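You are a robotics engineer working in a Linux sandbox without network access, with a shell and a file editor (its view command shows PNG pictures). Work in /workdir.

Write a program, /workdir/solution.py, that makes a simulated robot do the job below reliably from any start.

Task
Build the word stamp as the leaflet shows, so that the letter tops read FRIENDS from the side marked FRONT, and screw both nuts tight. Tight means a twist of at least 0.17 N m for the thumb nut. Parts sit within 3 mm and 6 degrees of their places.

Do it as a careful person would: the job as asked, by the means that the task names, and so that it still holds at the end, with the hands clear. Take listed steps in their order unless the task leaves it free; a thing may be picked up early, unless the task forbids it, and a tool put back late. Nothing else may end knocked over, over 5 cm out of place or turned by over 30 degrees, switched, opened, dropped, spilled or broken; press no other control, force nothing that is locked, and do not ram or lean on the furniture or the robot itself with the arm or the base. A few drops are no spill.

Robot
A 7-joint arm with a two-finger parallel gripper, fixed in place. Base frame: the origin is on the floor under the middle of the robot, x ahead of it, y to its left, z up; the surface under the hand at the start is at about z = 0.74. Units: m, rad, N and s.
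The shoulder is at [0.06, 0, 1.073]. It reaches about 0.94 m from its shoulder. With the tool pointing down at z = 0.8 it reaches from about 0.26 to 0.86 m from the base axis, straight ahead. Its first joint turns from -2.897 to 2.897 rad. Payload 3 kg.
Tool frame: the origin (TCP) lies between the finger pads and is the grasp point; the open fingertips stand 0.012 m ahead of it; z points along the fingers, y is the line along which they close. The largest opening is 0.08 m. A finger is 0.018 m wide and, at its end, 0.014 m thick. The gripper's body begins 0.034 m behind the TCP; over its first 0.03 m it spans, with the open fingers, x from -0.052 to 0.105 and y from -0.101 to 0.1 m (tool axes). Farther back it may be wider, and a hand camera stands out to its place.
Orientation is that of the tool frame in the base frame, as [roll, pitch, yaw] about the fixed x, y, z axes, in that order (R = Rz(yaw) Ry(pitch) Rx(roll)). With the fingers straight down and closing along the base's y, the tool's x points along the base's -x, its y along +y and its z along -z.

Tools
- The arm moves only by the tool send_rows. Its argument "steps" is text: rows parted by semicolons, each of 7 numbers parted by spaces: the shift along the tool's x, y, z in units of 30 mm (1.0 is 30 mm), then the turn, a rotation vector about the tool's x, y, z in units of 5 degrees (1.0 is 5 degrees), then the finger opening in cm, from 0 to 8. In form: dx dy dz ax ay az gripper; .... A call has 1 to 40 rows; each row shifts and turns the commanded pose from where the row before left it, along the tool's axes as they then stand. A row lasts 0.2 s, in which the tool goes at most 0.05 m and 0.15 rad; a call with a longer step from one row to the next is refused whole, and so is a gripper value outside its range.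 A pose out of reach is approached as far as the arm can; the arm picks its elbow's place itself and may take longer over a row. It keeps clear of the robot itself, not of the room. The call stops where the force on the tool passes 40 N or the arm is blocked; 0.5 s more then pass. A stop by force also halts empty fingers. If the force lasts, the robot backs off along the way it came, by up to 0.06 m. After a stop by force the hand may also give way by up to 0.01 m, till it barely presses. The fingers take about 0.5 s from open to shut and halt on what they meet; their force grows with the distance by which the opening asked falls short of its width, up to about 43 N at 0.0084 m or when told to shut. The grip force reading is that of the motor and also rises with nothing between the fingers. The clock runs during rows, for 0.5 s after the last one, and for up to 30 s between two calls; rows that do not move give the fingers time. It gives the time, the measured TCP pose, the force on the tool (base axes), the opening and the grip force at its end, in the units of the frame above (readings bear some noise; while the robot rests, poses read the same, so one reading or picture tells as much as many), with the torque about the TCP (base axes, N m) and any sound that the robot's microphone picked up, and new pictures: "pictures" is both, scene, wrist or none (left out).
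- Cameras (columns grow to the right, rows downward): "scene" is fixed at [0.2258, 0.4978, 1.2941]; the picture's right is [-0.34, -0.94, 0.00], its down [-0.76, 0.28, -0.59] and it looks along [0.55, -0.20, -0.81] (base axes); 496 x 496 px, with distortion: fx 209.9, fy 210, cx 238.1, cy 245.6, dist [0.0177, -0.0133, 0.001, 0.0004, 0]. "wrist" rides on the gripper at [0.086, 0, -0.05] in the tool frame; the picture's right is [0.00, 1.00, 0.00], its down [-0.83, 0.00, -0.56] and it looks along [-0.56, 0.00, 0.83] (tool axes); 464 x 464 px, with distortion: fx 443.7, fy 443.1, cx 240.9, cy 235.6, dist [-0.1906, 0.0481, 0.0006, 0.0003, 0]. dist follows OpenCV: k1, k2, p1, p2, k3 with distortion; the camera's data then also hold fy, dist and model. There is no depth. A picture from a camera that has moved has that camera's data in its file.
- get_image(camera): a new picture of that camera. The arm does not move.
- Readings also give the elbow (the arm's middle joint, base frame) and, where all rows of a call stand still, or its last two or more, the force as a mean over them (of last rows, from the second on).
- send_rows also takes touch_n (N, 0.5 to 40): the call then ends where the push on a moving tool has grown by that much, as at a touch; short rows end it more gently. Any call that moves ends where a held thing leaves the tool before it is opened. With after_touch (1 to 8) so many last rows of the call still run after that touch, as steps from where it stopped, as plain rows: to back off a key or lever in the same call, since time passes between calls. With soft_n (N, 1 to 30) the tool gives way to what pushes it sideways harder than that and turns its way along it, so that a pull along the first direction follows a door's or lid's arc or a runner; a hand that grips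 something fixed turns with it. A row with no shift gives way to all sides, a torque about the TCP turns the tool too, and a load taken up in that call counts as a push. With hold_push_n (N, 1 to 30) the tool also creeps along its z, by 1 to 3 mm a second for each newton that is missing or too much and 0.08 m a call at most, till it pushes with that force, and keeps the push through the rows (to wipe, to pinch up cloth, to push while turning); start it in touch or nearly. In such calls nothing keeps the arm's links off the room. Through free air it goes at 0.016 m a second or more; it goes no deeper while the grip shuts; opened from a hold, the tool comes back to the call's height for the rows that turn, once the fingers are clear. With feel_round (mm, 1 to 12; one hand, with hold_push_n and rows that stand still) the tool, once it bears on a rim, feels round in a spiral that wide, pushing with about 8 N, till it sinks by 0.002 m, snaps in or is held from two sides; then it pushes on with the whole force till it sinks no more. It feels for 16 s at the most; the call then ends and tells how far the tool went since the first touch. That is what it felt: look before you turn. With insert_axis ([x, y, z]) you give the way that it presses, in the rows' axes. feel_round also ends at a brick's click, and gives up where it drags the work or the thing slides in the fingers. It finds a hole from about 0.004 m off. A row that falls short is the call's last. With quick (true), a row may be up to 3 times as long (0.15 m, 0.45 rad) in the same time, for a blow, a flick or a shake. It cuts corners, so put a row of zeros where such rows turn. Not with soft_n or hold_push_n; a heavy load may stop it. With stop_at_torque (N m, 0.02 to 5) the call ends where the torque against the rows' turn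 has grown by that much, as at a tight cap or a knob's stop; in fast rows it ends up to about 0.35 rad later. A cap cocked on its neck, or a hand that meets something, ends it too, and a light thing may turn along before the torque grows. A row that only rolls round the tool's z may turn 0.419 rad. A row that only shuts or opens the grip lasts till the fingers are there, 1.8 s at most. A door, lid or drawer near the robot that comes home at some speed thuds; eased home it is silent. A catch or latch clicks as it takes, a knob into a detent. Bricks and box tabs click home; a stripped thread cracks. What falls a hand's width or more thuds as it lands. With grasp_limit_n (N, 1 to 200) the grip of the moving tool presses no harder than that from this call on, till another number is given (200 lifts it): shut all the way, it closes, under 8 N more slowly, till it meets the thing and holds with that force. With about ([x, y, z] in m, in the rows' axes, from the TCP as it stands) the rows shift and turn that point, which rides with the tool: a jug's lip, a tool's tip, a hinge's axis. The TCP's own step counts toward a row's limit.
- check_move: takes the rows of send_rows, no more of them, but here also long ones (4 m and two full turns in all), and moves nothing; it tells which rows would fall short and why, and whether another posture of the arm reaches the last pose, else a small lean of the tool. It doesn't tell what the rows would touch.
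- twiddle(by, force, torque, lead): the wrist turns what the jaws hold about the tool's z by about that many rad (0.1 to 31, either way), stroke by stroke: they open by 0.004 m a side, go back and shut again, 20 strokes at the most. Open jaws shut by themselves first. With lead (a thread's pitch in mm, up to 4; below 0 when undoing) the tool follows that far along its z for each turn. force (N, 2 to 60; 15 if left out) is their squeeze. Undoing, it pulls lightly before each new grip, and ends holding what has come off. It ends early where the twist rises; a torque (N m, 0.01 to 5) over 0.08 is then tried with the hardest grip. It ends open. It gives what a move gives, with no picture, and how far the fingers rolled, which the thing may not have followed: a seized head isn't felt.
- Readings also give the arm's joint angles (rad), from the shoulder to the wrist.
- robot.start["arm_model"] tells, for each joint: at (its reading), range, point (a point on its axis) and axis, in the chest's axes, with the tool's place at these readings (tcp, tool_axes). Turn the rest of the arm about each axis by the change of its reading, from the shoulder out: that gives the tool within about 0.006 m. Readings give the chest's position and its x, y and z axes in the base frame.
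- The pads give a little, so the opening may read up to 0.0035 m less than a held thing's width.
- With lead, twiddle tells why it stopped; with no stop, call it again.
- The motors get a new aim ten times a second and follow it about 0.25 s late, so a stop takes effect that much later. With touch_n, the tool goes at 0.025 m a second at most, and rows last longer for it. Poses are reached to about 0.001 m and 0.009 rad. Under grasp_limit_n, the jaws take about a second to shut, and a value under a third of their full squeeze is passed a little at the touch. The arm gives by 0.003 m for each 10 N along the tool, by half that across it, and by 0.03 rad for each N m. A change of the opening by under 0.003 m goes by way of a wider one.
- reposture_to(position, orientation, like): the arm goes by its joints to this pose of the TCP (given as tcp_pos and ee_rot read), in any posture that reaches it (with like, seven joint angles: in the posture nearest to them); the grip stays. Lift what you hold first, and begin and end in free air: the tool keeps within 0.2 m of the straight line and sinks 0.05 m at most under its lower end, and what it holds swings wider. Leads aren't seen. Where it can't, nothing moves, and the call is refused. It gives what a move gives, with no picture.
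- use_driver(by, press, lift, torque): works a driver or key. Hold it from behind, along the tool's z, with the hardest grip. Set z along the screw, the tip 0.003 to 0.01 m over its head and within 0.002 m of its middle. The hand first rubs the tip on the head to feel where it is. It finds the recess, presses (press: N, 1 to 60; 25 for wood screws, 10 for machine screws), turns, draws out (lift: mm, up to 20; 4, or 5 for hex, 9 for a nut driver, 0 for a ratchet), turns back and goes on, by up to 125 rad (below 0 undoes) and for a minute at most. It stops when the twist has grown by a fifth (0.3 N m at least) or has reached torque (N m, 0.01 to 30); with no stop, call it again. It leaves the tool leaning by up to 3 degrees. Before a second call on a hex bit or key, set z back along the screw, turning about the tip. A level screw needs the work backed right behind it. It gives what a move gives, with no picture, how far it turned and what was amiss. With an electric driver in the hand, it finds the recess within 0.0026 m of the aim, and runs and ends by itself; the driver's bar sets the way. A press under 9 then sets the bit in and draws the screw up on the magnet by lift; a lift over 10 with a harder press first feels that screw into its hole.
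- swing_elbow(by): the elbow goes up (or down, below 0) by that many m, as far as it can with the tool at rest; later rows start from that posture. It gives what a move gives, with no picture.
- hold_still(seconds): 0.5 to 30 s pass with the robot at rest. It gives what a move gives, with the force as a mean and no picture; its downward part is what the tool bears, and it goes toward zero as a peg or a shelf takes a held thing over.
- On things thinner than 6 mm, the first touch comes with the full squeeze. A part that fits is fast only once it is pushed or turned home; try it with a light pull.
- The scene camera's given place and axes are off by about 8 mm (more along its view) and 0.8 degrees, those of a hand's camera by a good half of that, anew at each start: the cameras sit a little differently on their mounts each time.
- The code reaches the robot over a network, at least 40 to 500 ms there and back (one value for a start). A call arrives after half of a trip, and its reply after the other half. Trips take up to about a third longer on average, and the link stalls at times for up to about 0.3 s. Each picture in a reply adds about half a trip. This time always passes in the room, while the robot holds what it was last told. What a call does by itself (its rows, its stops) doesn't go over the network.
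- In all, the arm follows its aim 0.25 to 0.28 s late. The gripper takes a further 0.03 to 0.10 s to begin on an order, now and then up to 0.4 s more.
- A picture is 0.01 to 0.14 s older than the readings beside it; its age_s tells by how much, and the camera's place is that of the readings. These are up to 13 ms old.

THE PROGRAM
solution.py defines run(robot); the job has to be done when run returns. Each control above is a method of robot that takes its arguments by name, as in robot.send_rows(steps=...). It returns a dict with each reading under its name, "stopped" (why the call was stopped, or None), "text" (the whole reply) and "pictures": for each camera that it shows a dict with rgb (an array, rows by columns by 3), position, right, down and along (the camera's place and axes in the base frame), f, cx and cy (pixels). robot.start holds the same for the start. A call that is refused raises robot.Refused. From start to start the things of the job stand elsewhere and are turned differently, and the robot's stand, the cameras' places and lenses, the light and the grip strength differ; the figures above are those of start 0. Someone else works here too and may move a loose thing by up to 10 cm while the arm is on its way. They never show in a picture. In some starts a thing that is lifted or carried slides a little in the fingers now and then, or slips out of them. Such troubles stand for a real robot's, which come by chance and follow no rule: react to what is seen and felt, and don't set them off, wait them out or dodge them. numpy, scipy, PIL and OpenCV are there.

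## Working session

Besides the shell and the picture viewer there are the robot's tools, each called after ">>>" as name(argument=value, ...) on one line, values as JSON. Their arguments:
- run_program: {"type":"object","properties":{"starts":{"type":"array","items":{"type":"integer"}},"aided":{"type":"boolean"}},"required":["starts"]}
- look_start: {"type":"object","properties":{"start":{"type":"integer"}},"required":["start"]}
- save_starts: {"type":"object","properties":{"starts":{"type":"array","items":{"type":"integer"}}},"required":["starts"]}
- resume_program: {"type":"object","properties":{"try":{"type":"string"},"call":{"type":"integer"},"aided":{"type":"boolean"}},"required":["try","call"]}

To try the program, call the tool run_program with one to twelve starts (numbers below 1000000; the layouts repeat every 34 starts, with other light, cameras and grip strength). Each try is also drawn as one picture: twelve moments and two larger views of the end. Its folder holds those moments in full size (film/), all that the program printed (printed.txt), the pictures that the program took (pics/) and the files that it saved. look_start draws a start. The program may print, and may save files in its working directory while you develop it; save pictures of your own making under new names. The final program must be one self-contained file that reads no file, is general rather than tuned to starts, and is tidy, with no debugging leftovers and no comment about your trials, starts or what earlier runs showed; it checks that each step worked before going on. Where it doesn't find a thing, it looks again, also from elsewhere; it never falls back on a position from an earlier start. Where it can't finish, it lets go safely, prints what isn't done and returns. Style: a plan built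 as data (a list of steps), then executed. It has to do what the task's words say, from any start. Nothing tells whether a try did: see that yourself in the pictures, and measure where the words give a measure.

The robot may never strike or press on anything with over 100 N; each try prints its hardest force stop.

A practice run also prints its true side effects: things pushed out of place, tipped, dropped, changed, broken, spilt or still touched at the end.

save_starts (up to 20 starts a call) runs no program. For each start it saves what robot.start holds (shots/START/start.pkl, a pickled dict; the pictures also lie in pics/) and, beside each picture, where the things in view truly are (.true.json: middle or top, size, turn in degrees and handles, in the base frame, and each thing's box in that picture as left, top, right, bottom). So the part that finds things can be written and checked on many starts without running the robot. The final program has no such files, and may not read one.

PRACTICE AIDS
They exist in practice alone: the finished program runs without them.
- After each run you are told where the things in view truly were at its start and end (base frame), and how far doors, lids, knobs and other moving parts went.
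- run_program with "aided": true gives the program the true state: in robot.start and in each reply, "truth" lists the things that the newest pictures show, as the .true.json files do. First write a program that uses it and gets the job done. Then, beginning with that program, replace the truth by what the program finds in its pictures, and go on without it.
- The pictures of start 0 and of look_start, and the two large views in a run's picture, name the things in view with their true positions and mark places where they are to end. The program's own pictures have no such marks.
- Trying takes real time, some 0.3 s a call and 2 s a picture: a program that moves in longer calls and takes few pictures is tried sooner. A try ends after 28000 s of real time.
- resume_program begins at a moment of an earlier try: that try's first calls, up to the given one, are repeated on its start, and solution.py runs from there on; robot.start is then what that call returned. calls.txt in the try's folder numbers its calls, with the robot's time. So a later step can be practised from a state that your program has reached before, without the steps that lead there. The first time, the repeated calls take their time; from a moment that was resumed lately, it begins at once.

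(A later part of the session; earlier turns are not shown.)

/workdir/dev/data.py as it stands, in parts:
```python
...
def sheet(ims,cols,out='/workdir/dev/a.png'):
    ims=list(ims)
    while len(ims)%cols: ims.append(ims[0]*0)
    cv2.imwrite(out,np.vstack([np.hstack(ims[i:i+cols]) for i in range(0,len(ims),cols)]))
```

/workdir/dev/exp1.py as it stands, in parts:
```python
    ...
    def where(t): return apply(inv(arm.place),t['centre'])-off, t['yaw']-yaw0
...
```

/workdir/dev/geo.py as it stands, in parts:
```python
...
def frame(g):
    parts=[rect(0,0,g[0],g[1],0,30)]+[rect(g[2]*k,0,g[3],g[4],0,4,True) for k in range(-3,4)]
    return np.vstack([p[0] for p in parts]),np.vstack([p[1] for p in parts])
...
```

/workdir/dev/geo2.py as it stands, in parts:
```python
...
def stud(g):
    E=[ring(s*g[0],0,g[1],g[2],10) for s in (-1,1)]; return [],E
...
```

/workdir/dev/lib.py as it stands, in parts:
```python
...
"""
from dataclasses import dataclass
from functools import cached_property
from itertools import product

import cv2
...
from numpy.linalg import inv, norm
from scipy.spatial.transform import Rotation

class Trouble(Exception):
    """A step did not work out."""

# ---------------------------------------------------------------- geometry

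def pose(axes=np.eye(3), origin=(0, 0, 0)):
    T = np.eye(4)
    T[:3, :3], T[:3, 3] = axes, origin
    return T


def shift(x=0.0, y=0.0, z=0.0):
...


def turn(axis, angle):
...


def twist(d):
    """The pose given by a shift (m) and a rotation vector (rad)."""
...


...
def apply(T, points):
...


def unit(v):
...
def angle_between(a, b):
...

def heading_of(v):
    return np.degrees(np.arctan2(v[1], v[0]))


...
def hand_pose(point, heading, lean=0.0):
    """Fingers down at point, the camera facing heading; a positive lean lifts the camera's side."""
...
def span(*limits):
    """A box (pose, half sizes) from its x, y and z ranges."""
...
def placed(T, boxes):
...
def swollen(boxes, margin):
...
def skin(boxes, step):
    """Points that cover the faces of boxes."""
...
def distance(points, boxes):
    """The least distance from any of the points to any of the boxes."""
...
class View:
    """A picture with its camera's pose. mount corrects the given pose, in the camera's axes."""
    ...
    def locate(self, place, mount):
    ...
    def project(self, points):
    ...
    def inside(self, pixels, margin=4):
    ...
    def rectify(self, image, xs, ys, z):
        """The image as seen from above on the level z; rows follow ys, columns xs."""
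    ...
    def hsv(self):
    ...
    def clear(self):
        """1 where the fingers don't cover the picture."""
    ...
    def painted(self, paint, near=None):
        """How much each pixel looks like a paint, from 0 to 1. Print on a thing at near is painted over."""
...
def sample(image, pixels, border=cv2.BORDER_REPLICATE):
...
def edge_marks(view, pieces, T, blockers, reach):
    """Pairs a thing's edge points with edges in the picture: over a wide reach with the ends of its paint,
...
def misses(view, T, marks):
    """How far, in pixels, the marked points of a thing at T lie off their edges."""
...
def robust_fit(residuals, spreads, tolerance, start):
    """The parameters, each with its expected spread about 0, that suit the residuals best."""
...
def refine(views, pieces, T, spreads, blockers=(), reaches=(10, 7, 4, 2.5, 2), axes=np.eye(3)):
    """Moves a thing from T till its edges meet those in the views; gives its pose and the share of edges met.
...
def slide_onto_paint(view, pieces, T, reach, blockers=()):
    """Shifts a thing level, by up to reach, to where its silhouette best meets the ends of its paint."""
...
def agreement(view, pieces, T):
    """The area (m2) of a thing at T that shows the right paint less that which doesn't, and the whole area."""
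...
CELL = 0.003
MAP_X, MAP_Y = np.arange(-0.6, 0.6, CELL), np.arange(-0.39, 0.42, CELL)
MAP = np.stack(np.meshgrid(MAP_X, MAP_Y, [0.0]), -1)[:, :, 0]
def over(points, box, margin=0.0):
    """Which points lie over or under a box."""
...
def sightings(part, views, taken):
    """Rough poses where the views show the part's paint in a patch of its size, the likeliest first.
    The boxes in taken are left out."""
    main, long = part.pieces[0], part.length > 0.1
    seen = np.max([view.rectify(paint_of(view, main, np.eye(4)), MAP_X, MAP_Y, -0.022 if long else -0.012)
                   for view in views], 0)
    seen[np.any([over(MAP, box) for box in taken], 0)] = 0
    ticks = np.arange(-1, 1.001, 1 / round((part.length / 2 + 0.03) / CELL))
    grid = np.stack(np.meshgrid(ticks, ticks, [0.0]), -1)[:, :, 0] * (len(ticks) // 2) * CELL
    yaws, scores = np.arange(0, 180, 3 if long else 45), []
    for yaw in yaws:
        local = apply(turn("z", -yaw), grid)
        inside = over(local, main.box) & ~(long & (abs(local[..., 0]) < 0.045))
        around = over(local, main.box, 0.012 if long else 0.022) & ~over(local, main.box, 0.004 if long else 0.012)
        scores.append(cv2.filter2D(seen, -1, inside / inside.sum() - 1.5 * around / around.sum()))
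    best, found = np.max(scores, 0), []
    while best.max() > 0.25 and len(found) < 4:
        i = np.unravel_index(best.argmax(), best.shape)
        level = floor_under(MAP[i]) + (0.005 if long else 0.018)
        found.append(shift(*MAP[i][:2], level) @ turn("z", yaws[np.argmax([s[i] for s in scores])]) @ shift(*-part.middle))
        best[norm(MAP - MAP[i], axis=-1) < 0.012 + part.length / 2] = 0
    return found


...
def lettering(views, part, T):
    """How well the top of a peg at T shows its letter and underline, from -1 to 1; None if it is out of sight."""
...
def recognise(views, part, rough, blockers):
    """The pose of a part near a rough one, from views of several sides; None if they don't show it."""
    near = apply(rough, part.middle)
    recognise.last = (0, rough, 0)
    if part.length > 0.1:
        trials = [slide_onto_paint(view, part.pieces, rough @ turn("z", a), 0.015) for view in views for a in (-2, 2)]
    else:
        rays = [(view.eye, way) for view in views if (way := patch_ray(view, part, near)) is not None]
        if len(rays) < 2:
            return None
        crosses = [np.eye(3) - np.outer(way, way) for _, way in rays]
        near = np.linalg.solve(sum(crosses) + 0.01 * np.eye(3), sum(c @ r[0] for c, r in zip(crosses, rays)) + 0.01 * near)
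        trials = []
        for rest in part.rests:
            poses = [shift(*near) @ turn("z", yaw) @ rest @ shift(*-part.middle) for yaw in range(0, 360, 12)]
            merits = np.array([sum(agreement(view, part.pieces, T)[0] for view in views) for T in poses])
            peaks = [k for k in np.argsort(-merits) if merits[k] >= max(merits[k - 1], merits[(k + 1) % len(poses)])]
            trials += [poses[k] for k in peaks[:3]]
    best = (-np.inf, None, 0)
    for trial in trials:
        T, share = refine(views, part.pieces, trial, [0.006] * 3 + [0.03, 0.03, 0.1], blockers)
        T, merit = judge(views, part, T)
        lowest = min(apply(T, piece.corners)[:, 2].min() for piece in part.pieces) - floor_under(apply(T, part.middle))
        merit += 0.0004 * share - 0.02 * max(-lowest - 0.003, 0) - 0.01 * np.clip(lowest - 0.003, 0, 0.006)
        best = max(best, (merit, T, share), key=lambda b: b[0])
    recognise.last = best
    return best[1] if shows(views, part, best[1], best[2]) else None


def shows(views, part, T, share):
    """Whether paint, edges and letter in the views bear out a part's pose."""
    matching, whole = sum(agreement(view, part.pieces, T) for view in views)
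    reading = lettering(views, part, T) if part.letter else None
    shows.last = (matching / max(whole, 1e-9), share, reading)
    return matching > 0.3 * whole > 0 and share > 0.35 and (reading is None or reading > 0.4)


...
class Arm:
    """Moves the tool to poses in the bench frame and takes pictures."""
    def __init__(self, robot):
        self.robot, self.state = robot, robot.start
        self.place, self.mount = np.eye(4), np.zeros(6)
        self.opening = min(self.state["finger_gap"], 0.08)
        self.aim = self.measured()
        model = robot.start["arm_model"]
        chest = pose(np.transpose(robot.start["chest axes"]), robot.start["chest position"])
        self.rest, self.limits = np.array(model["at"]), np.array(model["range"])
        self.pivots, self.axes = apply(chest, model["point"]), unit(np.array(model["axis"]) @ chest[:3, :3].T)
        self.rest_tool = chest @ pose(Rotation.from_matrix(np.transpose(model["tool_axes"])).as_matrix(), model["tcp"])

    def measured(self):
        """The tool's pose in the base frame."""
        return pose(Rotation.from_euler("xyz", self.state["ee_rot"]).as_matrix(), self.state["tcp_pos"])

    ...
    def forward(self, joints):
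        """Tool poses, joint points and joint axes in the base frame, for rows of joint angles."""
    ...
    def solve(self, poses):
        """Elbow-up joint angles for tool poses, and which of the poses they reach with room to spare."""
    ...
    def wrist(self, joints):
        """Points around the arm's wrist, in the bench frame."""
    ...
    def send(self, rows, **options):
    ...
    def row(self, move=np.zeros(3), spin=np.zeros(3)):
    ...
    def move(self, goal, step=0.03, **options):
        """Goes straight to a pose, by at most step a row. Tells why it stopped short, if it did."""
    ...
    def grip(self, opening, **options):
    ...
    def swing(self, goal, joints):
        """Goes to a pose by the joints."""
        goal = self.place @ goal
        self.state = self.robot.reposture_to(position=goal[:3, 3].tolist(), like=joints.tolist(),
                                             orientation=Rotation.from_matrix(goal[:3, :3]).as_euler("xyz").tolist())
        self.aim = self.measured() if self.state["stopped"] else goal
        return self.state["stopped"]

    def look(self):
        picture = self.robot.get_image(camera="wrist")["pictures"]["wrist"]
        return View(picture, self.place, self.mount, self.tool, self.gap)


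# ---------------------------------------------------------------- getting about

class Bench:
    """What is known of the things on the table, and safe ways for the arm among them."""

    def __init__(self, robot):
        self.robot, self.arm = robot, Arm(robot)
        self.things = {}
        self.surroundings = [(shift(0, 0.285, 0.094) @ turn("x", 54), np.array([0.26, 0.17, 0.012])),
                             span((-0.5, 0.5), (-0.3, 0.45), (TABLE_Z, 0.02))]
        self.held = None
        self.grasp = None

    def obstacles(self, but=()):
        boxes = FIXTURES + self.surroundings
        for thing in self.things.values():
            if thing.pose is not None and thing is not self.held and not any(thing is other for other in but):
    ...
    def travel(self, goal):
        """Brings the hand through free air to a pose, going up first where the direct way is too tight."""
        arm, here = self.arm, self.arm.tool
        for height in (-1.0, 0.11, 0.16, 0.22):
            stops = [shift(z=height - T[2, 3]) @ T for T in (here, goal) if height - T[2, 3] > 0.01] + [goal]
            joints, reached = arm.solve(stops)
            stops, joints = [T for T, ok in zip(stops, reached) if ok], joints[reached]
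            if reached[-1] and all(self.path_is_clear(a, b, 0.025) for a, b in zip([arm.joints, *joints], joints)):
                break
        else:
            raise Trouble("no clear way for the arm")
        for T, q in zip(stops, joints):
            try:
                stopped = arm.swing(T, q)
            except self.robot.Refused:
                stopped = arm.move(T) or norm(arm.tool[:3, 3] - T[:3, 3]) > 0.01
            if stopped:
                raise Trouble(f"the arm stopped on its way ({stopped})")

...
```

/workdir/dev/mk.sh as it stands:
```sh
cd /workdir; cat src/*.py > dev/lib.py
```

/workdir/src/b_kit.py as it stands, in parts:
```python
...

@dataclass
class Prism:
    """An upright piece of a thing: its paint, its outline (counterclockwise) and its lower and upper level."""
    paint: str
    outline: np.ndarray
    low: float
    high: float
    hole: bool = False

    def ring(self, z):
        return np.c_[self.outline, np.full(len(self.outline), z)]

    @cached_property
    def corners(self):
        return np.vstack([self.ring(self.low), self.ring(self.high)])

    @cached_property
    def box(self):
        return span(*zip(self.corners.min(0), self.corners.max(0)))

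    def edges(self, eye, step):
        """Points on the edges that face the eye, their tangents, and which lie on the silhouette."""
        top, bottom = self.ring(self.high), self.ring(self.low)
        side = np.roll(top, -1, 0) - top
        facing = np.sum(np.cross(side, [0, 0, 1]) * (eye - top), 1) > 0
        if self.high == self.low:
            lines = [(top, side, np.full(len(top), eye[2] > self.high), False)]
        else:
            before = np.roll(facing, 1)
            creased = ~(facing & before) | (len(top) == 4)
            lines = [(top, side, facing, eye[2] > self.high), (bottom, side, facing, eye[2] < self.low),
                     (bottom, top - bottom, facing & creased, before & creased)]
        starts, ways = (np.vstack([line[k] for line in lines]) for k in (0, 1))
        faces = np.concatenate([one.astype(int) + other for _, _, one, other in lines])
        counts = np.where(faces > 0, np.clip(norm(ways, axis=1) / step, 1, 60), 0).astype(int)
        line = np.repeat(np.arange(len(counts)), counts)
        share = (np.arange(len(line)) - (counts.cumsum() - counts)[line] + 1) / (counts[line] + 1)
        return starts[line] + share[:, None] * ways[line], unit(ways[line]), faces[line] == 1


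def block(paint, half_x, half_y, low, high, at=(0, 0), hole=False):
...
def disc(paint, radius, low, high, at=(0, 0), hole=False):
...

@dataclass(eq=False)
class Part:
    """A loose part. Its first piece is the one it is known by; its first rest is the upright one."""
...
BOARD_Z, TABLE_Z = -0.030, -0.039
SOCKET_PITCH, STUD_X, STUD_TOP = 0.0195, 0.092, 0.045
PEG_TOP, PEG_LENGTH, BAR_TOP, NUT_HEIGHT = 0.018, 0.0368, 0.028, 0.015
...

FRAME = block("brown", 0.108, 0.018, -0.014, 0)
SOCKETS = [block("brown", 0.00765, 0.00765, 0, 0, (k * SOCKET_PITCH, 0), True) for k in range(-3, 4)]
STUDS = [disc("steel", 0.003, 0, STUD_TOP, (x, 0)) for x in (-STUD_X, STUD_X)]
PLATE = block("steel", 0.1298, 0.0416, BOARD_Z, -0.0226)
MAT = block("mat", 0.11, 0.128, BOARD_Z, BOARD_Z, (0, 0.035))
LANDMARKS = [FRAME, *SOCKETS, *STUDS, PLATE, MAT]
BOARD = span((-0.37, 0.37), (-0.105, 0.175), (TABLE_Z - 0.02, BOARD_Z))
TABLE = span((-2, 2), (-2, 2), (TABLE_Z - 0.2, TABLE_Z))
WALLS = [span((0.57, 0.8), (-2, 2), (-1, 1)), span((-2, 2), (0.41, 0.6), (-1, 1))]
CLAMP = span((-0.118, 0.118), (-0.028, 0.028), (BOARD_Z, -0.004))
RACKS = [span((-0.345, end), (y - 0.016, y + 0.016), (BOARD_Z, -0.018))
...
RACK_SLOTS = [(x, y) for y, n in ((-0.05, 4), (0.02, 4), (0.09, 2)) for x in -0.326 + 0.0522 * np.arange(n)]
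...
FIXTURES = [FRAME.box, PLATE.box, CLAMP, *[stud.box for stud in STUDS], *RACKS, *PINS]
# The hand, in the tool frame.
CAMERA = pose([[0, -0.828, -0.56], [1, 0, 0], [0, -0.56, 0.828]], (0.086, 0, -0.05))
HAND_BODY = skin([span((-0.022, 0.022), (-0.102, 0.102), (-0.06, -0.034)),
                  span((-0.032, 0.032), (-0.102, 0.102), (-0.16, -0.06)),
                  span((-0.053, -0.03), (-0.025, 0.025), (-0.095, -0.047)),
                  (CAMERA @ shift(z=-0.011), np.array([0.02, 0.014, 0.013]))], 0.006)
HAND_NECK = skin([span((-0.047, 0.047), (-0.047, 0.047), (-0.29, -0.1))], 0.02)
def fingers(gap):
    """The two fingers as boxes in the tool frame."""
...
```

```bash
cd /workdir; python - <<'E'
s=open('src/b_kit.py').read()
a=s.index('@dataclass(eq=False)\nclass Part:'); b=s.index('FRAME = block(')
s=s[:a]+'''@dataclass
class Site:
    """Where a part can be gripped: a frame whose y is the closing line, the half sizes (x, z) of the face
    that a pad meets, the width between the pads, and how little it is liked."""
    frame: np.ndarray
    face: tuple
    width: float
    cost: float = 0.0


@dataclass(eq=False)
class Part:
    """A loose part. It is known by its first piece and may lie as in rests. It can be fitted from the
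    hand poses in fitting (each with a cost), which grip it as the first site does."""
    name: str
    pieces: list
    rests: list
    sites: list
    fitting: list
    seat: np.ndarray
    letter: str = ""
    pose: np.ndarray = None
    fitted: bool = False

    @property
    def shape(self):
        return [piece.box for piece in self.pieces if not piece.hole]

    @property
    def corners(self):
        return np.vstack([piece.corners for piece in self.pieces])

    @property
    def middle(self):
        return self.pieces[0].box[0][:3, 3]

    @property
    def length(self):
        return 2 * self.pieces[0].box[1][0]

    @property
    def long(self):
        return self.length > 0.1

    def boxes(self):
        return placed(self.pose, self.shape)


BOARD_Z, TABLE_Z = -0.030, -0.039
SOCKET_PITCH, STUD_X, STUD_TOP = 0.0195, 0.092, 0.045
PEG_TOP, PEG_LENGTH, BAR_TOP, NUT_HEIGHT = 0.018, 0.0368, 0.028, 0.015
WORD = dict(zip("FRIENDS", ("red", "orange", "yellow", "green", "teal", "blue", "purple")))


def make_peg(letter):
    """A peg's origin is the middle of its top; it reads along x."""
    pieces = [block(WORD[letter], 0.0087, 0.0119, -0.0177, 0), block("wood", 0.00725, 0.00725, -0.035, -0.0177),
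              block("rubber", 0.00645, 0.00645, -PEG_LENGTH, -0.035)]
    rests = [np.eye(4), turn("x", 180), turn("y", 90), turn("x", 90), turn("x", 73)]
    sites = [*[Site(shift(z=-0.0088) @ turn("z", a), (0.0087, 0.0088), 0.0238) for a in (0, 180)],
             *[Site(shift(z=-0.0088) @ turn("z", a), (0.0119, 0.0088), 0.0174) for a in (90, 270)],
             *[Site(shift(z=-PEG_LENGTH / 2) @ turn("x", a), (0.0064, 0.0064), PEG_LENGTH, 1) for a in (90, 270)]]
    fitting = [(hand_pose((x, 0, z), heading), (heading == 0) + 200 * (x + z + 0.001))
               for x, z, heading in product((0.003, 0.006), (-0.004, -0.001, 0.002), (180, 0))]
    seat = shift((list(WORD).index(letter) - 3) * SOCKET_PITCH, 0, PEG_TOP)
    return Part(f"peg {letter}", pieces, rests, sites, fitting, seat, letter)


def make_bar():
    """The bar's origin is the middle of its underside."""
    pieces = [block("brown", 0.108, 0.014, 0, 0.01), block("wood", 0.044, 0.0098, 0.01, 0.031),
              *[disc("brown", 0.0034, 0.01, 0.01, (x, 0), True) for x in (-STUD_X, STUD_X)]]
    sites = [*[Site(turn("z", a) @ shift(x, 0, 0.021) @ turn("x", roll), (0.009, 0.007), 0.0198, 10 * abs(x) + abs(roll) / 6)
               for x, a, roll in product((0, -0.03, 0.03), (0, 180), (0, -10, 10, -20, 20))],
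             *[Site(turn("z", a) @ shift(x, 0, 0.005), (0.009, 0.005), 0.028, 25 * abs(x))
               for x, a in product((-0.095, -0.065, 0.065, 0.095), (0, 180))]]
    fitting = [(turn("z", a) @ hand_pose((x, 0, 0.025), 180), 20 * abs(x - 0.022))
               for x, a in product((0.022, 0.01, 0, -0.015, -0.028, 0.03), (0, 180))]
    return Part("handle bar", pieces, [np.eye(4)], sites, fitting, shift(z=PEG_TOP))


def make_nut(name, x):
    """A nut's origin is the middle of its flat side."""
    pieces = [disc("brass", 0.0108, -0.01, 0), disc("brass", 0.006, -NUT_HEIGHT, -0.01),
              disc("brass", 0.0031, 0, 0, hole=True)]
    rests = [np.eye(4), turn("x", 180), turn("x", 90), turn("x", 45)]
    sites = [Site(shift(z=-0.005) @ turn("z", a), (0.003, 0.005), 0.0216) for a in range(0, 360, 15)]
    fitting = [(hand_pose((0, 0, z), a), 200 * z) for z, a in product((0, 0.003), range(0, 360, 15))]
    return Part(name, pieces, rests, sites, fitting, shift(x, 0, BAR_TOP + NUT_HEIGHT))


'''+s[b:]
s=s.replace("CAMERA = pose([[0, -0.828, -0.56], [1, 0, 0], [0, -0.56, 0.828]], (0.086, 0, -0.05))","CAMERA = shift(0.086, 0, -0.05) @ turn(\"y\", -34.2) @ turn(\"z\", 90)")
s=s.replace('''CLAMP = span(''','''CLUTTER = span((-0.6, 0.6), (-0.4, 0.42), (TABLE_Z, 0.022))
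CLAMP = span(''')
open('src/b_kit.py','w').write(s)

s=open('src/d_find.py').read()
s=s.replace("main, long = part.pieces[0], part.length > 0.1","main, long = part.pieces[0], part.long").replace("if part.length > 0.1:","if part.long:")
s=s.replace("lowest = min(apply(T, piece.corners)[:, 2].min() for piece in part.pieces) - floor_under","lowest = apply(T, part.corners)[:, 2].min() - floor_under")
s=s.replace("    recognise.last = (0, rough, 0)\n","").replace("    recognise.last = best\n","").replace("    shows.last = (matching / max(whole, 1e-9), share, reading)\n","")
s=s.replace("return best[1] if shows(views, part, best[1], best[2]) else None","return squared_up(part, best[1]) if shows(views, part, *best[1:]) else None")
s+='''def squared_up(part, T):
    """The pose with a slight tilt, which is the measuring's own, taken out."""
    axes = [2] if part.pieces[0].paint == "brass" else [0, 1, 2]
    up = max((sign * T[:3, k] for k in axes for sign in (-1, 1)), key=lambda axis: axis[2])
    if angle_between(up, UP) > (0.8 if part.long else 6):
        return T
    pivot = shift(*apply(T, part.middle))
    return pivot @ raising(up) @ inv(pivot) @ T


def follow(view, part, blockers):
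    """The pose of a part that may have shifted a little, from one more view; None if it isn't there."""
    T = slide_onto_paint(view, part.pieces, part.pose, 0.008, blockers)
    T, share = refine([view], part.pieces, T, [0.003, 0.003, 0.0002, 0, 0, 0.003 if part.long else 0.03], blockers, (5, 2.5, 2))
    return T if shows([view], part, T, share) else None


def find_board(view, z):
    """The bench frame as a picture in the base frame shows it (wooden board, green mat), and how well."""
    cell, size = 0.006, 70
    xs, ys = np.arange(-0.7, 1.5, cell), np.arange(-1.4, 1.4, cell)
    seen = view.rectify(np.ones(view.rgb.shape[:2], np.float32), xs, ys, z) > 0.99
    red, green, blue = view.rgb.transpose(2, 0, 1) / (view.rgb.sum(-1) + 40)
    maps = [view.rectify(feature, xs, ys, z) for feature in (red - blue, green - red)]
    maps = [np.where(seen, flat - np.median(flat[seen]), 0).astype(np.float32) for flat in maps]
    ticks = np.arange(-size, size + 1) * cell
    grid = np.stack(np.meshgrid(ticks, ticks, [0.0]), -1)[:, :, 0]
    X, Y = np.meshgrid(xs[size:-size], ys[size:-size])
    best = (-np.inf, None)
    for yaw in range(-180, 180, 2):
        local = apply(turn("z", -yaw), grid)
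        metal, board = over(local, PLATE.box), over(local, BOARD)
        mat, around = over(local, MAT.box) & ~metal, over(local, BOARD, 0.04) & ~board
        metal, mat, around, wood = (area / area.sum() for area in (metal, mat, around, board & ~mat & ~metal))
        templates = wood - (around + mat) / 2, 2 * mat - wood - (around + metal) / 2
        score = sum(cv2.matchTemplate(m, t.astype(np.float32), cv2.TM_CCORR) for m, t in zip(maps, templates))
        back = turn("z", yaw)[:2, 1]
        score[(X * back[0] + Y * back[1] < 0) | (np.hypot(X, Y) > 1.0)] = -1
        i = np.unravel_index(score.argmax(), score.shape)
        if score[i] > best[0]:
            best = (score[i], shift(X[i], Y[i], z - BOARD_Z) @ turn("z", yaw))
    return best[1], best[0]


def fit_board(view, reach, blockers=()):
    """Where one view shows the board, in the bench frame as it stands, and the share of its edges met."""
    blockers, T = [CLAMP, *blockers], np.eye(4)
    if reach > 0.015:
        spins = [slide_onto_paint(view, LANDMARKS, turn("z", a), reach, blockers) for a in range(-4, 5, 2)]
        T = max((refine([view], LANDMARKS, T, [0.01, 0.01, 0.01, 0, 0, 0.03], blockers) for T in spins), key=lambda r: r[1])[0]
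    elif reach > 0.003:
        T = slide_onto_paint(view, LANDMARKS, T, reach, blockers)
    return refine([view], LANDMARKS, T, [reach / 3, reach / 3, reach / 40, 0, 0, reach], blockers, (7, 4, 2.5, 2))


def calibrate(views, place, mount, level_spread):
    """Fits the board's place and the wrist camera's mount together; also gives the share of edges met."""
    marks, count = [], 0
    for view in views:
        T, _ = fit_board(view.locate(place, mount), 0.014)
        T, _ = refine([view], LANDMARKS, T, [0.006] * 3 + [0.01] * 3, [CLAMP])
        found, expected = edge_marks(view, LANDMARKS, T, [CLAMP], 2)
        marks.append(found)
        count += expected

    def moved(d):
        return place @ twist([*d[:3], 0, 0, d[3]]), mount + d[4:]

    def residuals(d):
        return np.concatenate([misses(view.locate(*moved(d)), np.eye(4), m) for view, m in zip(views, marks)])

    d = np.zeros(10)
    for tolerance in (5, 2, 0.6, 0.6):
        d = robust_fit(residuals, [0.02, 0.02, level_spread, 0.05, *[0.005] * 3, *[0.008] * 3], tolerance, d)
    return *moved(d), np.sum(abs(residuals(d)) < 1.2) / max(count, 1)


def leaflet_box(x, y, yaw, half_width):
    """The leaflet, which leans back from the middle of its lower edge at x, y."""
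    return shift(x, y, TABLE_Z) @ turn("z", yaw) @ turn("x", 54) @ shift(0, 0.165, -0.03), np.array([half_width, 0.17, 0.033])


def find_leaflet(views):
    """The leaflet's box from its lower edge, or None."""
    paper = np.max([view.rectify(view.painted("paper"), MAP_X, MAP_Y, TABLE_Z) for view in views], 0) > 0.5
    paper = cv2.morphologyEx(np.uint8(paper & (MAP[..., 1] > 0.17)), cv2.MORPH_CLOSE, np.ones((3, 3), np.uint8))
    paper = cv2.morphologyEx(paper, cv2.MORPH_OPEN, np.ones((5, 5), np.uint8)) > 0
    xs, ys = MAP_X[paper.any(0)], MAP_Y[paper.argmax(0)][paper.any(0)]
    if len(xs) < 0.3 / CELL:
        return None
    slope = max(np.arange(-0.15, 0.151, 0.01), key=lambda k: np.sum(abs(ys - k * xs - np.median(ys - k * xs)) < CELL))
    level = np.median(ys - slope * xs)
    left, right = xs[abs(ys - slope * xs - level) < 3 * CELL][[0, -1]]
    middle = (left + right) / 2
    return leaflet_box(middle, level + slope * middle - CELL, np.degrees(slope), 0.215 + abs(right - left - 0.42) / 2)


def find_cloths(views):
    """A height map of the big coloured things that lie beside the board."""
    shown, coloured = np.zeros(MAP.shape[:2]), np.zeros(MAP.shape[:2])
    for view in views:
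        shown += view.rectify(view.clear, MAP_X, MAP_Y, TABLE_Z) > 0.99
        coloured += view.rectify(view.clear * (view.hsv[1] > 0.35), MAP_X, MAP_Y, TABLE_Z) > 0.5
    cloth = np.uint8((coloured > 0.6 * shown) & ~over(MAP, BOARD, 0.004) & (abs(MAP[..., 0]) < 0.55))
    cores = cv2.morphologyEx(cloth, cv2.MORPH_OPEN, np.ones((13, 13), np.uint8))
    cloth &= cv2.dilate(cores, np.ones((11, 11), np.uint8))
    depth = cv2.distanceTransform(cloth, cv2.DIST_L2, 3) * CELL
    return np.where(cloth, TABLE_Z + np.minimum(0.008 + 1.5 * depth, 0.06), -1.0)


def find_spares(views):
    """Boxes for the pegs that stand in the racks."""
    spares = []
    for x, y in RACK_SLOTS:
        box = span((x - 0.009, x + 0.009), (y - 0.012, y + 0.012), (BOARD_Z, 0.007))
        top = skin([span((x - 0.005, x + 0.005), (y - 0.008, y + 0.008), (0.007, 0.007))], 0.002)
        if all(sample(view.painted("wood"), view.project(top), cv2.BORDER_CONSTANT).mean() < 0.6 for view in views):
            spares.append(box)
    return spares


'''
open('src/d_find.py','w').write(s)

s=open('src/a_base.py').read()
s=s.replace('''def heading_of(v):''','''def raising(direction):
    """The least turn that makes a direction point up."""
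    axis = np.cross(direction, UP)
    axis = unit(axis) if norm(axis) > 1e-6 else np.array([0.0, 1.0, 0.0])
    return twist([0, 0, 0, *axis * np.radians(angle_between(direction, UP))])


def heading_of(v):''')
s=s.replace('''# ---------------------------------------------------------------- geometry

''','''# ---------------------------------------------------------------- geometry

UP = np.array([0.0, 0.0, 1.0])


''')
open('src/a_base.py','w').write(s)

s=open('src/e_arm.py').read()
s=s.replace("self.place, self.mount = np.eye(4), np.zeros(6)","self.place, self.mount, self.white, self.offset = np.eye(4), np.zeros(6), np.ones(3), np.zeros(3)")
s=s.replace('''.as_matrix(), self.state["tcp_pos"])''','''.as_matrix(), self.state["tcp_pos"] + self.offset)''')
s=s.replace("position=goal[:3, 3].tolist()","position=(goal[:3, 3] - self.offset).tolist()")
a=s.index("    def look(self):")
s=s[:a]+'''    def look(self):
        """Takes a picture at rest, and brings the tool's readings in line with the camera's place."""
        self.send([self.row()], pictures="wrist")
        picture = self.state["pictures"]["wrist"]
        change = (View(picture).given @ inv(CAMERA) - self.measured())[:3, 3]
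        self.offset, self.aim = self.offset + change, shift(*change) @ self.aim
        return View(picture, self.place, self.mount, self.white, self.measured(), self.gap)

    def feel(self, reach):
        """Presses down lightly and feels round till the held thing sinks into its place."""
        self.send([self.row()] * 10, hold_push_n=8, feel_round=reach * 1000)
        self.aim = self.measured()

    def screw(self, angle, torque):
        """Turns a nut clockwise by an angle (rad). Tells whether its twist rose to the torque."""
        self.state = self.robot.twiddle(by=angle, lead=THREAD_PITCH * 1000, torque=torque)
        self.aim, self.opening = self.measured(), 0.034
        return "rose to the torque" in (self.state["stopped"] or "")


'''
open('src/e_arm.py','w').write(s)
s=open('src/b_kit.py').read()
s=s.replace("SOCKET_PITCH, STUD_X, STUD_TOP = 0.0195, 0.092, 0.045","SOCKET_PITCH, STUD_X, STUD_TOP, THREAD_TOP, THREAD_PITCH = 0.0195, 0.092, 0.045, 0.034, 0.001")
open('src/b_kit.py','w').write(s)
E
cat > src/f_bench.py <<'E'
# ---------------------------------------------------------------- getting about and looking

SURVEY = [(0.28, -0.15), (0.28, 0.08), (-0.04, 0.08), (-0.36, 0.08), (-0.36, -0.15), (-0.04, -0.15)]


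@lru_cache
def hand_points(gap):
    return np.vstack([HAND_BODY, HAND_NECK, skin(fingers(gap), 0.003)])


class Bench:
    """What is known of the things on the table, and safe ways for the arm among them."""

    def __init__(self, robot):
        self.robot, self.arm = robot, Arm(robot)
        parts = [*map(make_peg, WORD), make_bar(), make_nut("left nut", -STUD_X), make_nut("right nut", STUD_X)]
        self.parts = {part.name: part for part in parts}
        self.leaflet, self.spares, self.cloths = leaflet_box(0, 0.18, 0, 0.27), [], np.full(MAP.shape[:2], -1.0)
        self.held = self.hold = self.grasp = None
        self.surveys = 0

    def part_boxes(self, *but):
        return [box for part in self.parts.values() if part.pose is not None and part not in but for box in part.boxes()]

    def obstacles(self, *but):
        return [*FIXTURES, *WALLS, self.leaflet, *self.spares, *self.part_boxes(*but)]

    def blockers(self, part):
        """What may hide a part from the camera."""
        return [FRAME.box, *[stud.box for stud in STUDS], *self.spares, *self.part_boxes(part)]

    def moving_points(self):
        points = hand_points(round(self.arm.gap, 2))
        return points if self.held is None else np.vstack([points, skin(placed(self.grasp, self.held.shape), 0.005)])

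    def headroom(self, tools, joints):
        """For each tool pose, how far the hand and its load keep from all that may lie on the table."""
        points, boxes = self.moving_points(), self.obstacles() + [CLUTTER]
        return (distance(np.vstack([apply(T, points), self.arm.wrist(q)]), boxes) for T, q in zip(tools, joints))

    def path_is_clear(self, start, end):
        path = np.linspace(start, end, int(abs(end - start).max() / 0.06) + 3)
        rooms = list(self.headroom(inv(self.arm.place) @ self.arm.forward(path)[0], path))
        return min(rooms) >= min(0.02, 0.8 * rooms[0], 0.8 * rooms[-1])

    def raised(self, tool):
        """A tool pose, lifted till the hand and its load are well over what lies on the table."""
        return shift(z=max(0.045 - apply(tool, self.moving_points())[:, 2].min(), 0)) @ tool

    def check_load(self):
        if self.held is not None and self.arm.gap < self.hold.width - 0.006:
            name, self.held = self.held.name, None
            raise Trouble(f"the {name} slipped out of the fingers")

    def rise(self):
        goal = self.raised(self.arm.tool)
        if goal[2, 3] > self.arm.tool[2, 3] + 0.003:
            self.arm.move(goal, 0.015)
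        self.check_load()

    def travel(self, goal):
        """Brings the hand through free air to a pose, going higher where the direct way is too tight."""
        self.rise()
        arm, here = self.arm, self.arm.tool
        routes = [[shift(z=height - T[2, 3]) @ T for T in (here, goal) if height - T[2, 3] > 0.01]
                  for height in (-1.0, 0.12, 0.17, 0.23)]
        for route in routes + [route[:1] + [hand_pose((0, -0.1, 0.25), 90)] + route[1:] for route in routes]:
            joints, reached = arm.solve(route + [goal])
            stops, joints = [T for T, ok in zip(route + [goal], reached) if ok], joints[reached]
            if reached[-1] and all(self.path_is_clear(a, b) for a, b in zip([arm.joints, *joints], joints)):
                break
        else:
            raise Trouble("there is no clear way for the arm")
        for T, q in zip(stops, joints):
            try:
                stopped = arm.swing(T, q)
            except self.robot.Refused:
                stopped = arm.move(T) or norm(arm.tool[:3, 3] - T[:3, 3]) > 0.01
            self.check_load()
            if stopped:
                raise Trouble("the arm stopped on its way")

    def creep(self, goal, step=0.005):
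        """Goes straight to a pose where nothing should be in the way, ready to stop at a touch."""
        stopped = self.arm.move(goal, step, touch_n=4)
        self.check_load()
        if stopped or norm(self.arm.tool[:3, 3] - goal[:3, 3]) > 0.005:
            raise Trouble("something was in the hand's way")

    def descend_to(self, tool):
        above = self.raised(tool)
        self.travel(above)
        if above[2, 3] > tool[2, 3]:
            self.creep(tool)

    def look_at(self, target, far, heading, lean, unlike=()):
        """Takes a picture of a point from as near to the wished side and slant as the arm can, and from
        another direction than the views in unlike."""
        def eye_pose(option):
            return hand_pose(target, *option) @ pose(CAMERA[:3, :3]) @ shift(z=-far)

        def cost(option):
            alike = sum(max(45 - angle_between(-eye_pose(option)[:3, 2], view.eye - target), 0) for view in unlike)
            return abs(option[0] - heading) / 4 + abs(option[1] - lean) + 3 * alike

        if self.held is None and self.arm.opening < 0.08:
            self.rise()
            self.arm.grip(0.08)
        options = sorted(product(heading + np.arange(-180, 180, 15), range(-30, 51, 10)), key=cost)
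        tools = np.array([eye_pose(option) @ inv(CAMERA) for option in options])
        joints, reached = self.arm.solve(tools)
        for T, room in zip(tools[reached], self.headroom(tools[reached], joints[reached])):
            if room > 0.022:
                self.travel(T)
                return self.arm.look()
        raise Trouble("there is no place to look from")

    def survey(self):
        """Pictures of the whole table, each time from another side."""
        heading, lean = [(90, 20), (150, 20), (30, 20), (90, 40), (270, 30)][self.surveys % 5]
        self.surveys += 1
        return [self.look_at((x, y, TABLE_Z), 0.42, heading, lean) for x, y in SURVEY]

    def examine(self, part, rough, looks=3):
        """Looks at a place from several sides. Sets the part's pose, and tells whether it is there."""
        target, views, part.pose = apply(rough, part.middle), [], None
        for side in (-45, 45, 135, -135)[:looks]:
            views.append(self.look_at(target, 0.3 if part.long else 0.2, 90 + side + 20 * (self.surveys % 3 - 1), 10, views))
            for some in ([views[-2:]] if len(views) == 2 else [views, *combinations(views, 2)] * (len(views) > 2)):
                T = recognise(some, part, rough, self.blockers(part))
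                if T is not None and distance(apply(T, [part.middle]), self.part_boxes(part)) > 0.002:
                    part.pose = T
                    return True
        return False

    def find(self, parts, views=None):
        """Finds the parts, and any other loose one that is no longer where it was seen."""
        for attempt in range(4):
            views = views if views and attempt == 0 else self.survey()
            for part in self.parts.values():
                if part.pose is not None and not part.fitted:
                    if all(agreement(view, part.pieces, part.pose)[0] <= 0 for view in views):
                        part.pose = None
            for part in sorted(self.parts.values(), key=lambda p: p.letter == "I"):
                taken = [span((-0.2, 0.2), (self.leaflet[0][1, 3] - 0.11, 1), (0, 1)), *[CLAMP] * part.long]
                taken += [box for other in self.parts.values() if other.pose is not None
                          and other.pieces[0].paint in ("brass", "yellow") for box in swollen(other.boxes(), 0.006)]
                if part.pose is None and part is not self.held:
                    any(self.examine(part, rough, 2 + (attempt > 0)) for rough in sightings(part, views, taken)[:2 + attempt])
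            if all(part.pose is not None for part in parts):
                return
        raise Trouble("can't find the " + " and the ".join(part.name for part in parts if part.pose is None))

    def relocate(self, view, reach):
        """Follows the board, which may slide on the table, with the bench frame."""
        load = [] if self.held is None else placed(self.arm.tool @ self.grasp, self.held.shape)
        T, share = fit_board(view, reach, swollen(self.part_boxes() + load, 0.001))
        if share > 0.45:
            self.arm.place = self.arm.place @ shift(*T[:2, 3]) @ turn("z", heading_of(T[:, 0]))
            view.locate(self.arm.place, self.arm.mount)
        return share > 0.45


E
cat > src/g_hold.py <<'E'
# ---------------------------------------------------------------- choosing a hold

STANDOFF = 0.045
LEANINGS = np.array([hand_pose((0, 0, 0), 0, lean) @ shift(aside, 0, -back) for lean, back, aside in product(
    range(-180, 180, 5), (0.003, 0.006, 0.009, 0.012), (-0.008, -0.004, 0, 0.004, 0.008))])


@dataclass
class Hold:
    """A grip: the tool's pose in the part's frame, the width held and the opening to come with. rest is how
    the part is to be laid aside, its z from the table; None if it is fitted from this grip."""
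    cost: float
    tool: np.ndarray
    width: float
    opening: float
    rest: np.ndarray = None


def lowest_of_hand(tools, opening):
    points = np.vstack([HAND_BODY + [0, 0, 0.002], skin(fingers(opening), 1.0)])
    return (tools[:, 2, :3] @ points[ConvexHull(points).vertices].T).min(1) + tools[:, 2, 3]


def carrying_holds(part):
    """The grips with which a part can be taken up as it lies and laid aside, better upright than not."""
    floor = apply(part.pose, part.corners)[:, 2].min()
    for site in part.sites:
        closing = site.frame[:3, 1]
        slant = abs(angle_between(part.pose[:3, :3] @ closing, UP) - 90)
        if slant > 25:
            continue
        face = np.array(list(product(np.linspace(-0.8, 0.8, 5) * site.face[0], [0], np.linspace(-0.8, 0.8, 5) * site.face[1], [1])))
        met = inv(LEANINGS) @ face.T
        cover = np.mean((abs(met[:, 0]) < 0.0085) & (abs(met[:, 2]) < 0.011), 1)
        tools, opening = site.frame @ LEANINGS, site.width + 0.014
        lean = angle_between((part.pose @ tools)[:, :3, 2], -UP)
        fine = (cover > 0.3) & (lean < 62) & (lowest_of_hand(part.pose @ tools, opening) > floor + 0.0015)
        costs = 4 + site.cost + 4 * (1 - cover) + lean / 60 + slant / 8 + 30 * abs(inv(LEANINGS)[:, 0, 3])
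        for up in [UP] if part.long else [sign * site.frame[:3, k] for k in (0, 2) for sign in (-1, 1)]:
            rest = raising(up)
            rest = shift(z=-apply(rest, part.corners)[:, 2].min()) @ rest
            drop = np.maximum(0.003 - lowest_of_hand(rest @ tools, opening), 0)
            upright = up[2] > 0.9
            steep = angle_between((rest @ tools)[:, :3, 2], -UP)
            for k in np.flatnonzero(fine & (steep < 62) & (drop <= (0 if upright else 0.006))):
                cost = costs[k] + 6 * (1 - up[2]) + steep[k] / 120 + 300 * drop[k]
                yield Hold(cost, tools[k], site.width, opening, shift(z=drop[k]) @ rest)


def clearance(bench, part, hold, T, boxes):
    """The room that the hand has to come in and grip a part at T, and how deep it dips into cloth."""
    tool, tips = T @ hold.tool, skin(fingers(hold.opening) + fingers(hold.width)[::3], 0.003)
    room = min(distance(apply(tool, tips), boxes + [TABLE, BOARD]),
               distance(apply(tool, HAND_BODY), boxes + [TABLE, BOARD] + placed(T, part.shape)) - 0.002,
               distance(apply(tool, HAND_NECK), boxes + [TABLE, BOARD]) - 0.01)
    points = hand_points(round(hold.opening, 4))
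    for back in (0.012, 0.026, STANDOFF):
        if room > 0:
            room = min(room, distance(apply(tool @ shift(z=-back), points), boxes))
    points = apply(tool, points)
    cells = np.clip(np.round((points[:, 1::-1] - MAP[0, 0, 1::-1]) / CELL).astype(int), 0, np.array(MAP.shape[:2]) - 1)
    return room, max((bench.cloths[cells[:, 0], cells[:, 1]] - points[:, 2]).max() + 0.003, 0)


def seat_for(part, hold):
    """The part's final pose; the bar and the nuts, which fit several ways round, are turned to suit the hand."""
    facing = heading_of(-hold.tool[:, 0])
    return part.seat @ turn("z", 0 if part.letter else 180 - facing if part.long else 90 - facing)


def spot_for(bench, part, hold):
    """A pose on the free table in front of the board in which the part can be laid aside; or None."""
    base = inv(bench.arm.place)[:2, 3]
    others = [*bench.part_boxes(part), (BOARD[0] @ shift(y=0.02), BOARD[1])]
    spots = sorted(product(np.arange(-0.48, 0.4, 0.04), (-0.17, -0.21, -0.25)), key=lambda p: abs(norm(p - base) - 0.57))
    facing = heading_of(np.cross((hold.rest @ hold.tool)[:3, 1], UP))
    outline = skin(part.shape, 0.01)
    poses = [shift(x, y, TABLE_Z) @ turn("z", heading - facing) @ hold.rest for x, y in spots for heading in range(0, 360, 30)]
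    poses = [T for T in poses if apply(T, outline)[:, 1].min() > -0.33 and distance(apply(T, outline), others) >= 0.05][:180]
    if not poses:
        return None
    joints, reached = bench.arm.solve(np.array(poses) @ hold.tool)
    strain = abs(joints[:, 4]) / 2 + abs(joints[:, 5] - 0.9) + abs(joints[:, 6] + 0.8) / 4 + np.arange(len(poses)) / 150
    boxes = bench.obstacles(part) + [BOARD]
    for k in np.argsort(strain):
        if reached[k] and distance(apply(poses[k] @ hold.tool, hand_points(round(hold.opening, 4))), boxes) > 0.015:
            if bench.arm.solve([shift(z=0.09) @ poses[k] @ hold.tool])[1][0]:
                return poses[k]
    return None


def choose_hold(bench, part, to_fit, ignoring=None):
    """The best grip that the arm reaches and has room for, one to fit the part with if there is any; or None."""
    holds = list(carrying_holds(part))
    if to_fit and angle_between(part.pose[:3, 2], UP) < 15:
        holds += [Hold(cost, tool, part.sites[0].width, part.sites[0].width + 0.014) for tool, cost in part.fitting]
    holds += [replace(hold, cost=hold.cost + 0.6, opening=hold.width + 0.007) for hold in holds]
    holds.sort(key=lambda hold: hold.cost)
    boxes, best = bench.obstacles(part, ignoring), Hold(np.inf, None, 0, 0)
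    for first in range(0, len(holds), 150):
        batch = holds[first:first + 150]
        if batch[0].cost >= best.cost:
            break
        joints, reached = bench.arm.solve([part.pose @ hold.tool for hold in batch])
        for hold, q in compress(zip(batch, joints), reached):
            if hold.cost >= best.cost:
                break
            room, dip = clearance(bench, part, hold, part.pose, boxes)
            cost = hold.cost + 500 * max(0.004 - room, 0) + min(800 * dip, 12 + 100 * dip) + 3 * max(0.25 - abs(q[5]), 0)
            if room < 0.0012 or cost >= best.cost:
                continue
            before = part.pose @ hold.tool @ shift(z=-STANDOFF)
            stops = [before, shift(z=0.06) @ before, shift(z=0.09) @ part.pose @ hold.tool]
            if hold.rest is None:
                stops.append(seat_for(part, hold) @ hold.tool)
            if bench.arm.solve(stops)[1].all():
                best = replace(hold, cost=cost)
    return None if best.tool is None else best


E
rm -f src/g_setup.py
python - <<'E'
s=open('/workdir/src/a_base.py').read()
s=s.replace("from dataclasses import dataclass\nfrom functools import cached_property\nfrom itertools import product\n","from dataclasses import dataclass, replace\nfrom functools import cached_property, lru_cache\nfrom itertools import combinations, compress, product\n").replace("from scipy.spatial.transform","from scipy.spatial import ConvexHull\nfrom scipy.spatial.transform")
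open('/workdir/src/a_base.py','w').write(s)
E
sh dev/mk.sh; cat > dev/t_sur.py <<'E'
import sys,time; sys.path.insert(0,'/workdir/dev')
import lib,data
from lib import *
print(CAMERA.round(3))
ims=[]; L={v:k for k,v in WORD.items()}
sh=lib.shows
def shows(views,part,T,share):
    m,w=sum(agreement(v,part.pieces,T) for v in views); shows.last=(m/w,share,lettering(views,part,T) or 0 if part.letter else 0,angle_between(T[:3,2],UP)); return sh(views,part,T,share)
lib.shows=shows
for s in data.STARTS:
    D=data.load(s,lib); P=inv(D['place']); y0=heading_of(D['place'][:,0])
    vs=[v for n,v in D['views'] if n=='survey']
    B=find_leaflet(vs); t=D['truth']['word stamp leaflet']; H=find_cloths(vs)
    e=apply(B[0],(0,-0.165,0.03))
    print(s,'leaflet',e.round(3),heading_of(B[0][:,0]).round(1),B[1][0].round(3),'true',apply(P,t['centre']).round(3),round(t['yaw']-y0,1),[b[0][:2,3].round(2).tolist() for b in find_spares(vs)])
    im=np.max([v.rectify(v.rgb*v.clear[...,None],MAP_X,MAP_Y,TABLE_Z) for v in vs],0)[...,::-1].clip(0,255).astype(np.uint8).copy()
    im[H>-1]=(np.clip((H[H>-1]+0.039)/0.06,0,1)[:,None]*[200,0,0]+[50,0,50]).astype(np.uint8); ims.append(im[::-1])
    cal=[v for n,v in D['views'] if n=='cal']
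    t0=time.time(); pl,mo,share=calibrate(cal,D['place']@shift(0.003,-0.004,0.002),np.zeros(6),0.005)
    print('   cal',((inv(D['place'])@pl)[:3,3]*1e3).round(1),round(pl[2,3],4),((mo-D['mount'])*[1e3,1e3,1e3,57,57,57]).round(1),round(share,2),round(time.time()-t0,1))
    for v in cal: v.locate(D['place'],D['mount'])
    out=[]
    for k,t in D['truth'].items():
        c=k.split()[0]; p=apply(P,t['centre'])
        if c=='thumb':
            w=sorted([v for n,v in D['views'] if v.inside(v.project(p),40) and v.clear[tuple(v.project(p).astype(int)[::-1])]],key=lambda v:norm(v.eye-p))
            w=[w[0],next(v for v in w[1:] if angle_between(v.eye-p,w[0].eye-p)>15)]; part=make_peg('I')
        else:
            w=[v for n,v in D['views'] if n==k]; part=make_nut('n',0) if c=='yellow' and 'peg' in k else make_peg('F') if c!='red' and 'peg' in k and t['tilt'] else None
        if part is None or len(w)<2: continue
        shows.last=(0,0,0,0); T=recognise(w,part,shift(*p)@shift(*-part.middle),[]); out.append(f'{part.name}/{c} {T is not None} {np.round(shows.last,2)}')
    print('   ',*out)
data.sheet(ims,4)
E
python dev/t_sur.py
```

```text
[[ 0.    -0.827 -0.562  0.086]
 [ 1.     0.     0.     0.   ]
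 [ 0.    -0.562  0.827 -0.05 ]
 [ 0.     0.     0.     1.   ]]
8 leaflet [-0.016  0.212 -0.039] -1.1 0.217 true [-0.014  0.308  0.095] 0.0 [[-0.27, -0.05], [-0.27, 0.02], [-0.27, 0.09]]
   cal [0.1 0.  0.2] 0.7784 [-0.3  0.2 -0.6  0.1  0.  -0.1] 0.91 2.6
    n/yellow False [-0.28  0.4   0.   91.13] peg F/purple False [0 0 0 0] peg I/thumb False [0 0 0 0] peg I/thumb False [0 0 0 0]
10 leaflet [ 0.015  0.194 -0.039] 2.9 0.221 true [0.011 0.288 0.093] 2.8 [[-0.27, -0.05], [-0.27, 0.02], [-0.27, 0.09]]
   cal [ 0.1  0.1 -0.5] 0.7798 [ 0.   0.3  1.1  0.1 -0.   0.1] 0.86 2.5
    n/yellow False [ 0.93  0.32  0.   85.34] peg I/thumb False [ 0.18  0.27  0.   72.65] peg I/thumb False [-0.01  0.28  0.   73.04]
38 leaflet [ 0.017  0.196 -0.039] -4.0 0.217 true [0.025 0.291 0.094] -4.0 [[-0.27, -0.05], [-0.27, 0.02], [-0.27, 0.09]]
   cal [ 0.1  0.  -0.6] 0.7789 [-0.5  0.   0.4  0.1  0.1  0. ] 0.9 2.5
    n/yellow False [  0.79   0.26   0.   178.02] peg I/thumb False [-0.1   0.32  0.   92.61] peg I/thumb False [0 0 0 0]
45 leaflet [ 0.023  0.194 -0.039] 1.1 0.217 true [0.022 0.29  0.095] 0.3 [[-0.27, -0.05], [-0.27, 0.02], [-0.27, 0.09]]
   cal [0.  0.1 0. ] 0.7784 [-0.5  0.2 -0.1  0.1  0.1 -0.1] 0.89 2.5
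    n/yellow False [  0.79   0.27   0.   177.23] peg F/green False [0 0 0 0] peg I/thumb False [ 0.28  0.29  0.   88.41] peg I/thumb False [0 0 0 0]
49 leaflet [-0.024  0.192 -0.039] 3.4 0.221 true [-0.032  0.288  0.095] 3.1 [[-0.27, -0.05], [-0.27, 0.02], [-0.27, 0.09]]
   cal [0.  0.  0.4] 0.7787 [-0.3  0.3 -0.4  0.1  0.1 -0.1] 0.91 2.6
    n/yellow False [  0.85   0.26   0.   176.03] peg F/teal False [0 0 0 0] peg I/thumb False [0 0 0 0] peg I/thumb False [0 0 0 0]
51 leaflet [-0.03   0.191 -0.039] 0.6 0.221 true [-0.032  0.288  0.094] 0.9 [[-0.27, -0.05], [-0.27, 0.02], [-0.27, 0.09]]
   cal [ 0.1  0.  -1. ] 0.7777 [-0.  -0.8  0.8 -0.1 -0.1  0.2] 0.93 2.5
    n/yellow True [ 0.83  0.38  0.   90.68] peg F/green False [0 0 0 0] peg I/thumb False [0 0 0 0] peg I/thumb False [0 0 0 0]
52 leaflet [ 0.044  0.212 -0.039] -0.6 0.217 true [0.044 0.306 0.094] -0.9 [[-0.27, -0.05], [-0.27, 0.02], [-0.27, 0.09]]
   cal [0.1 0.  0.2] 0.7789 [-0.2  0.4 -0.3  0.1  0.  -0.1] 0.93 2.3
    n/yellow False [ 0.89  0.34  0.   87.66] peg F/purple False [0 0 0 0] peg I/thumb False [0 0 0 0] peg I/thumb False [0 0 0 0]
56 leaflet [-0.019  0.198 -0.039] -4.6 0.217 true [-0.016  0.293  0.096] -3.8 [[-0.27, -0.05], [-0.27, 0.02], [-0.27, 0.09]]
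   cal [-0.1  0.1  0.9] 0.7777 [-0.5  1.  -0.8  0.2  0.1 -0.3] 0.92 2.5
    peg F/orange False [-0.48  0.29  0.25  2.18] n/yellow False [  0.86   0.27   0.   177.29] peg I/thumb False [-0.12  0.27  0.   76.83] peg I/thumb False [0 0 0 0]
```

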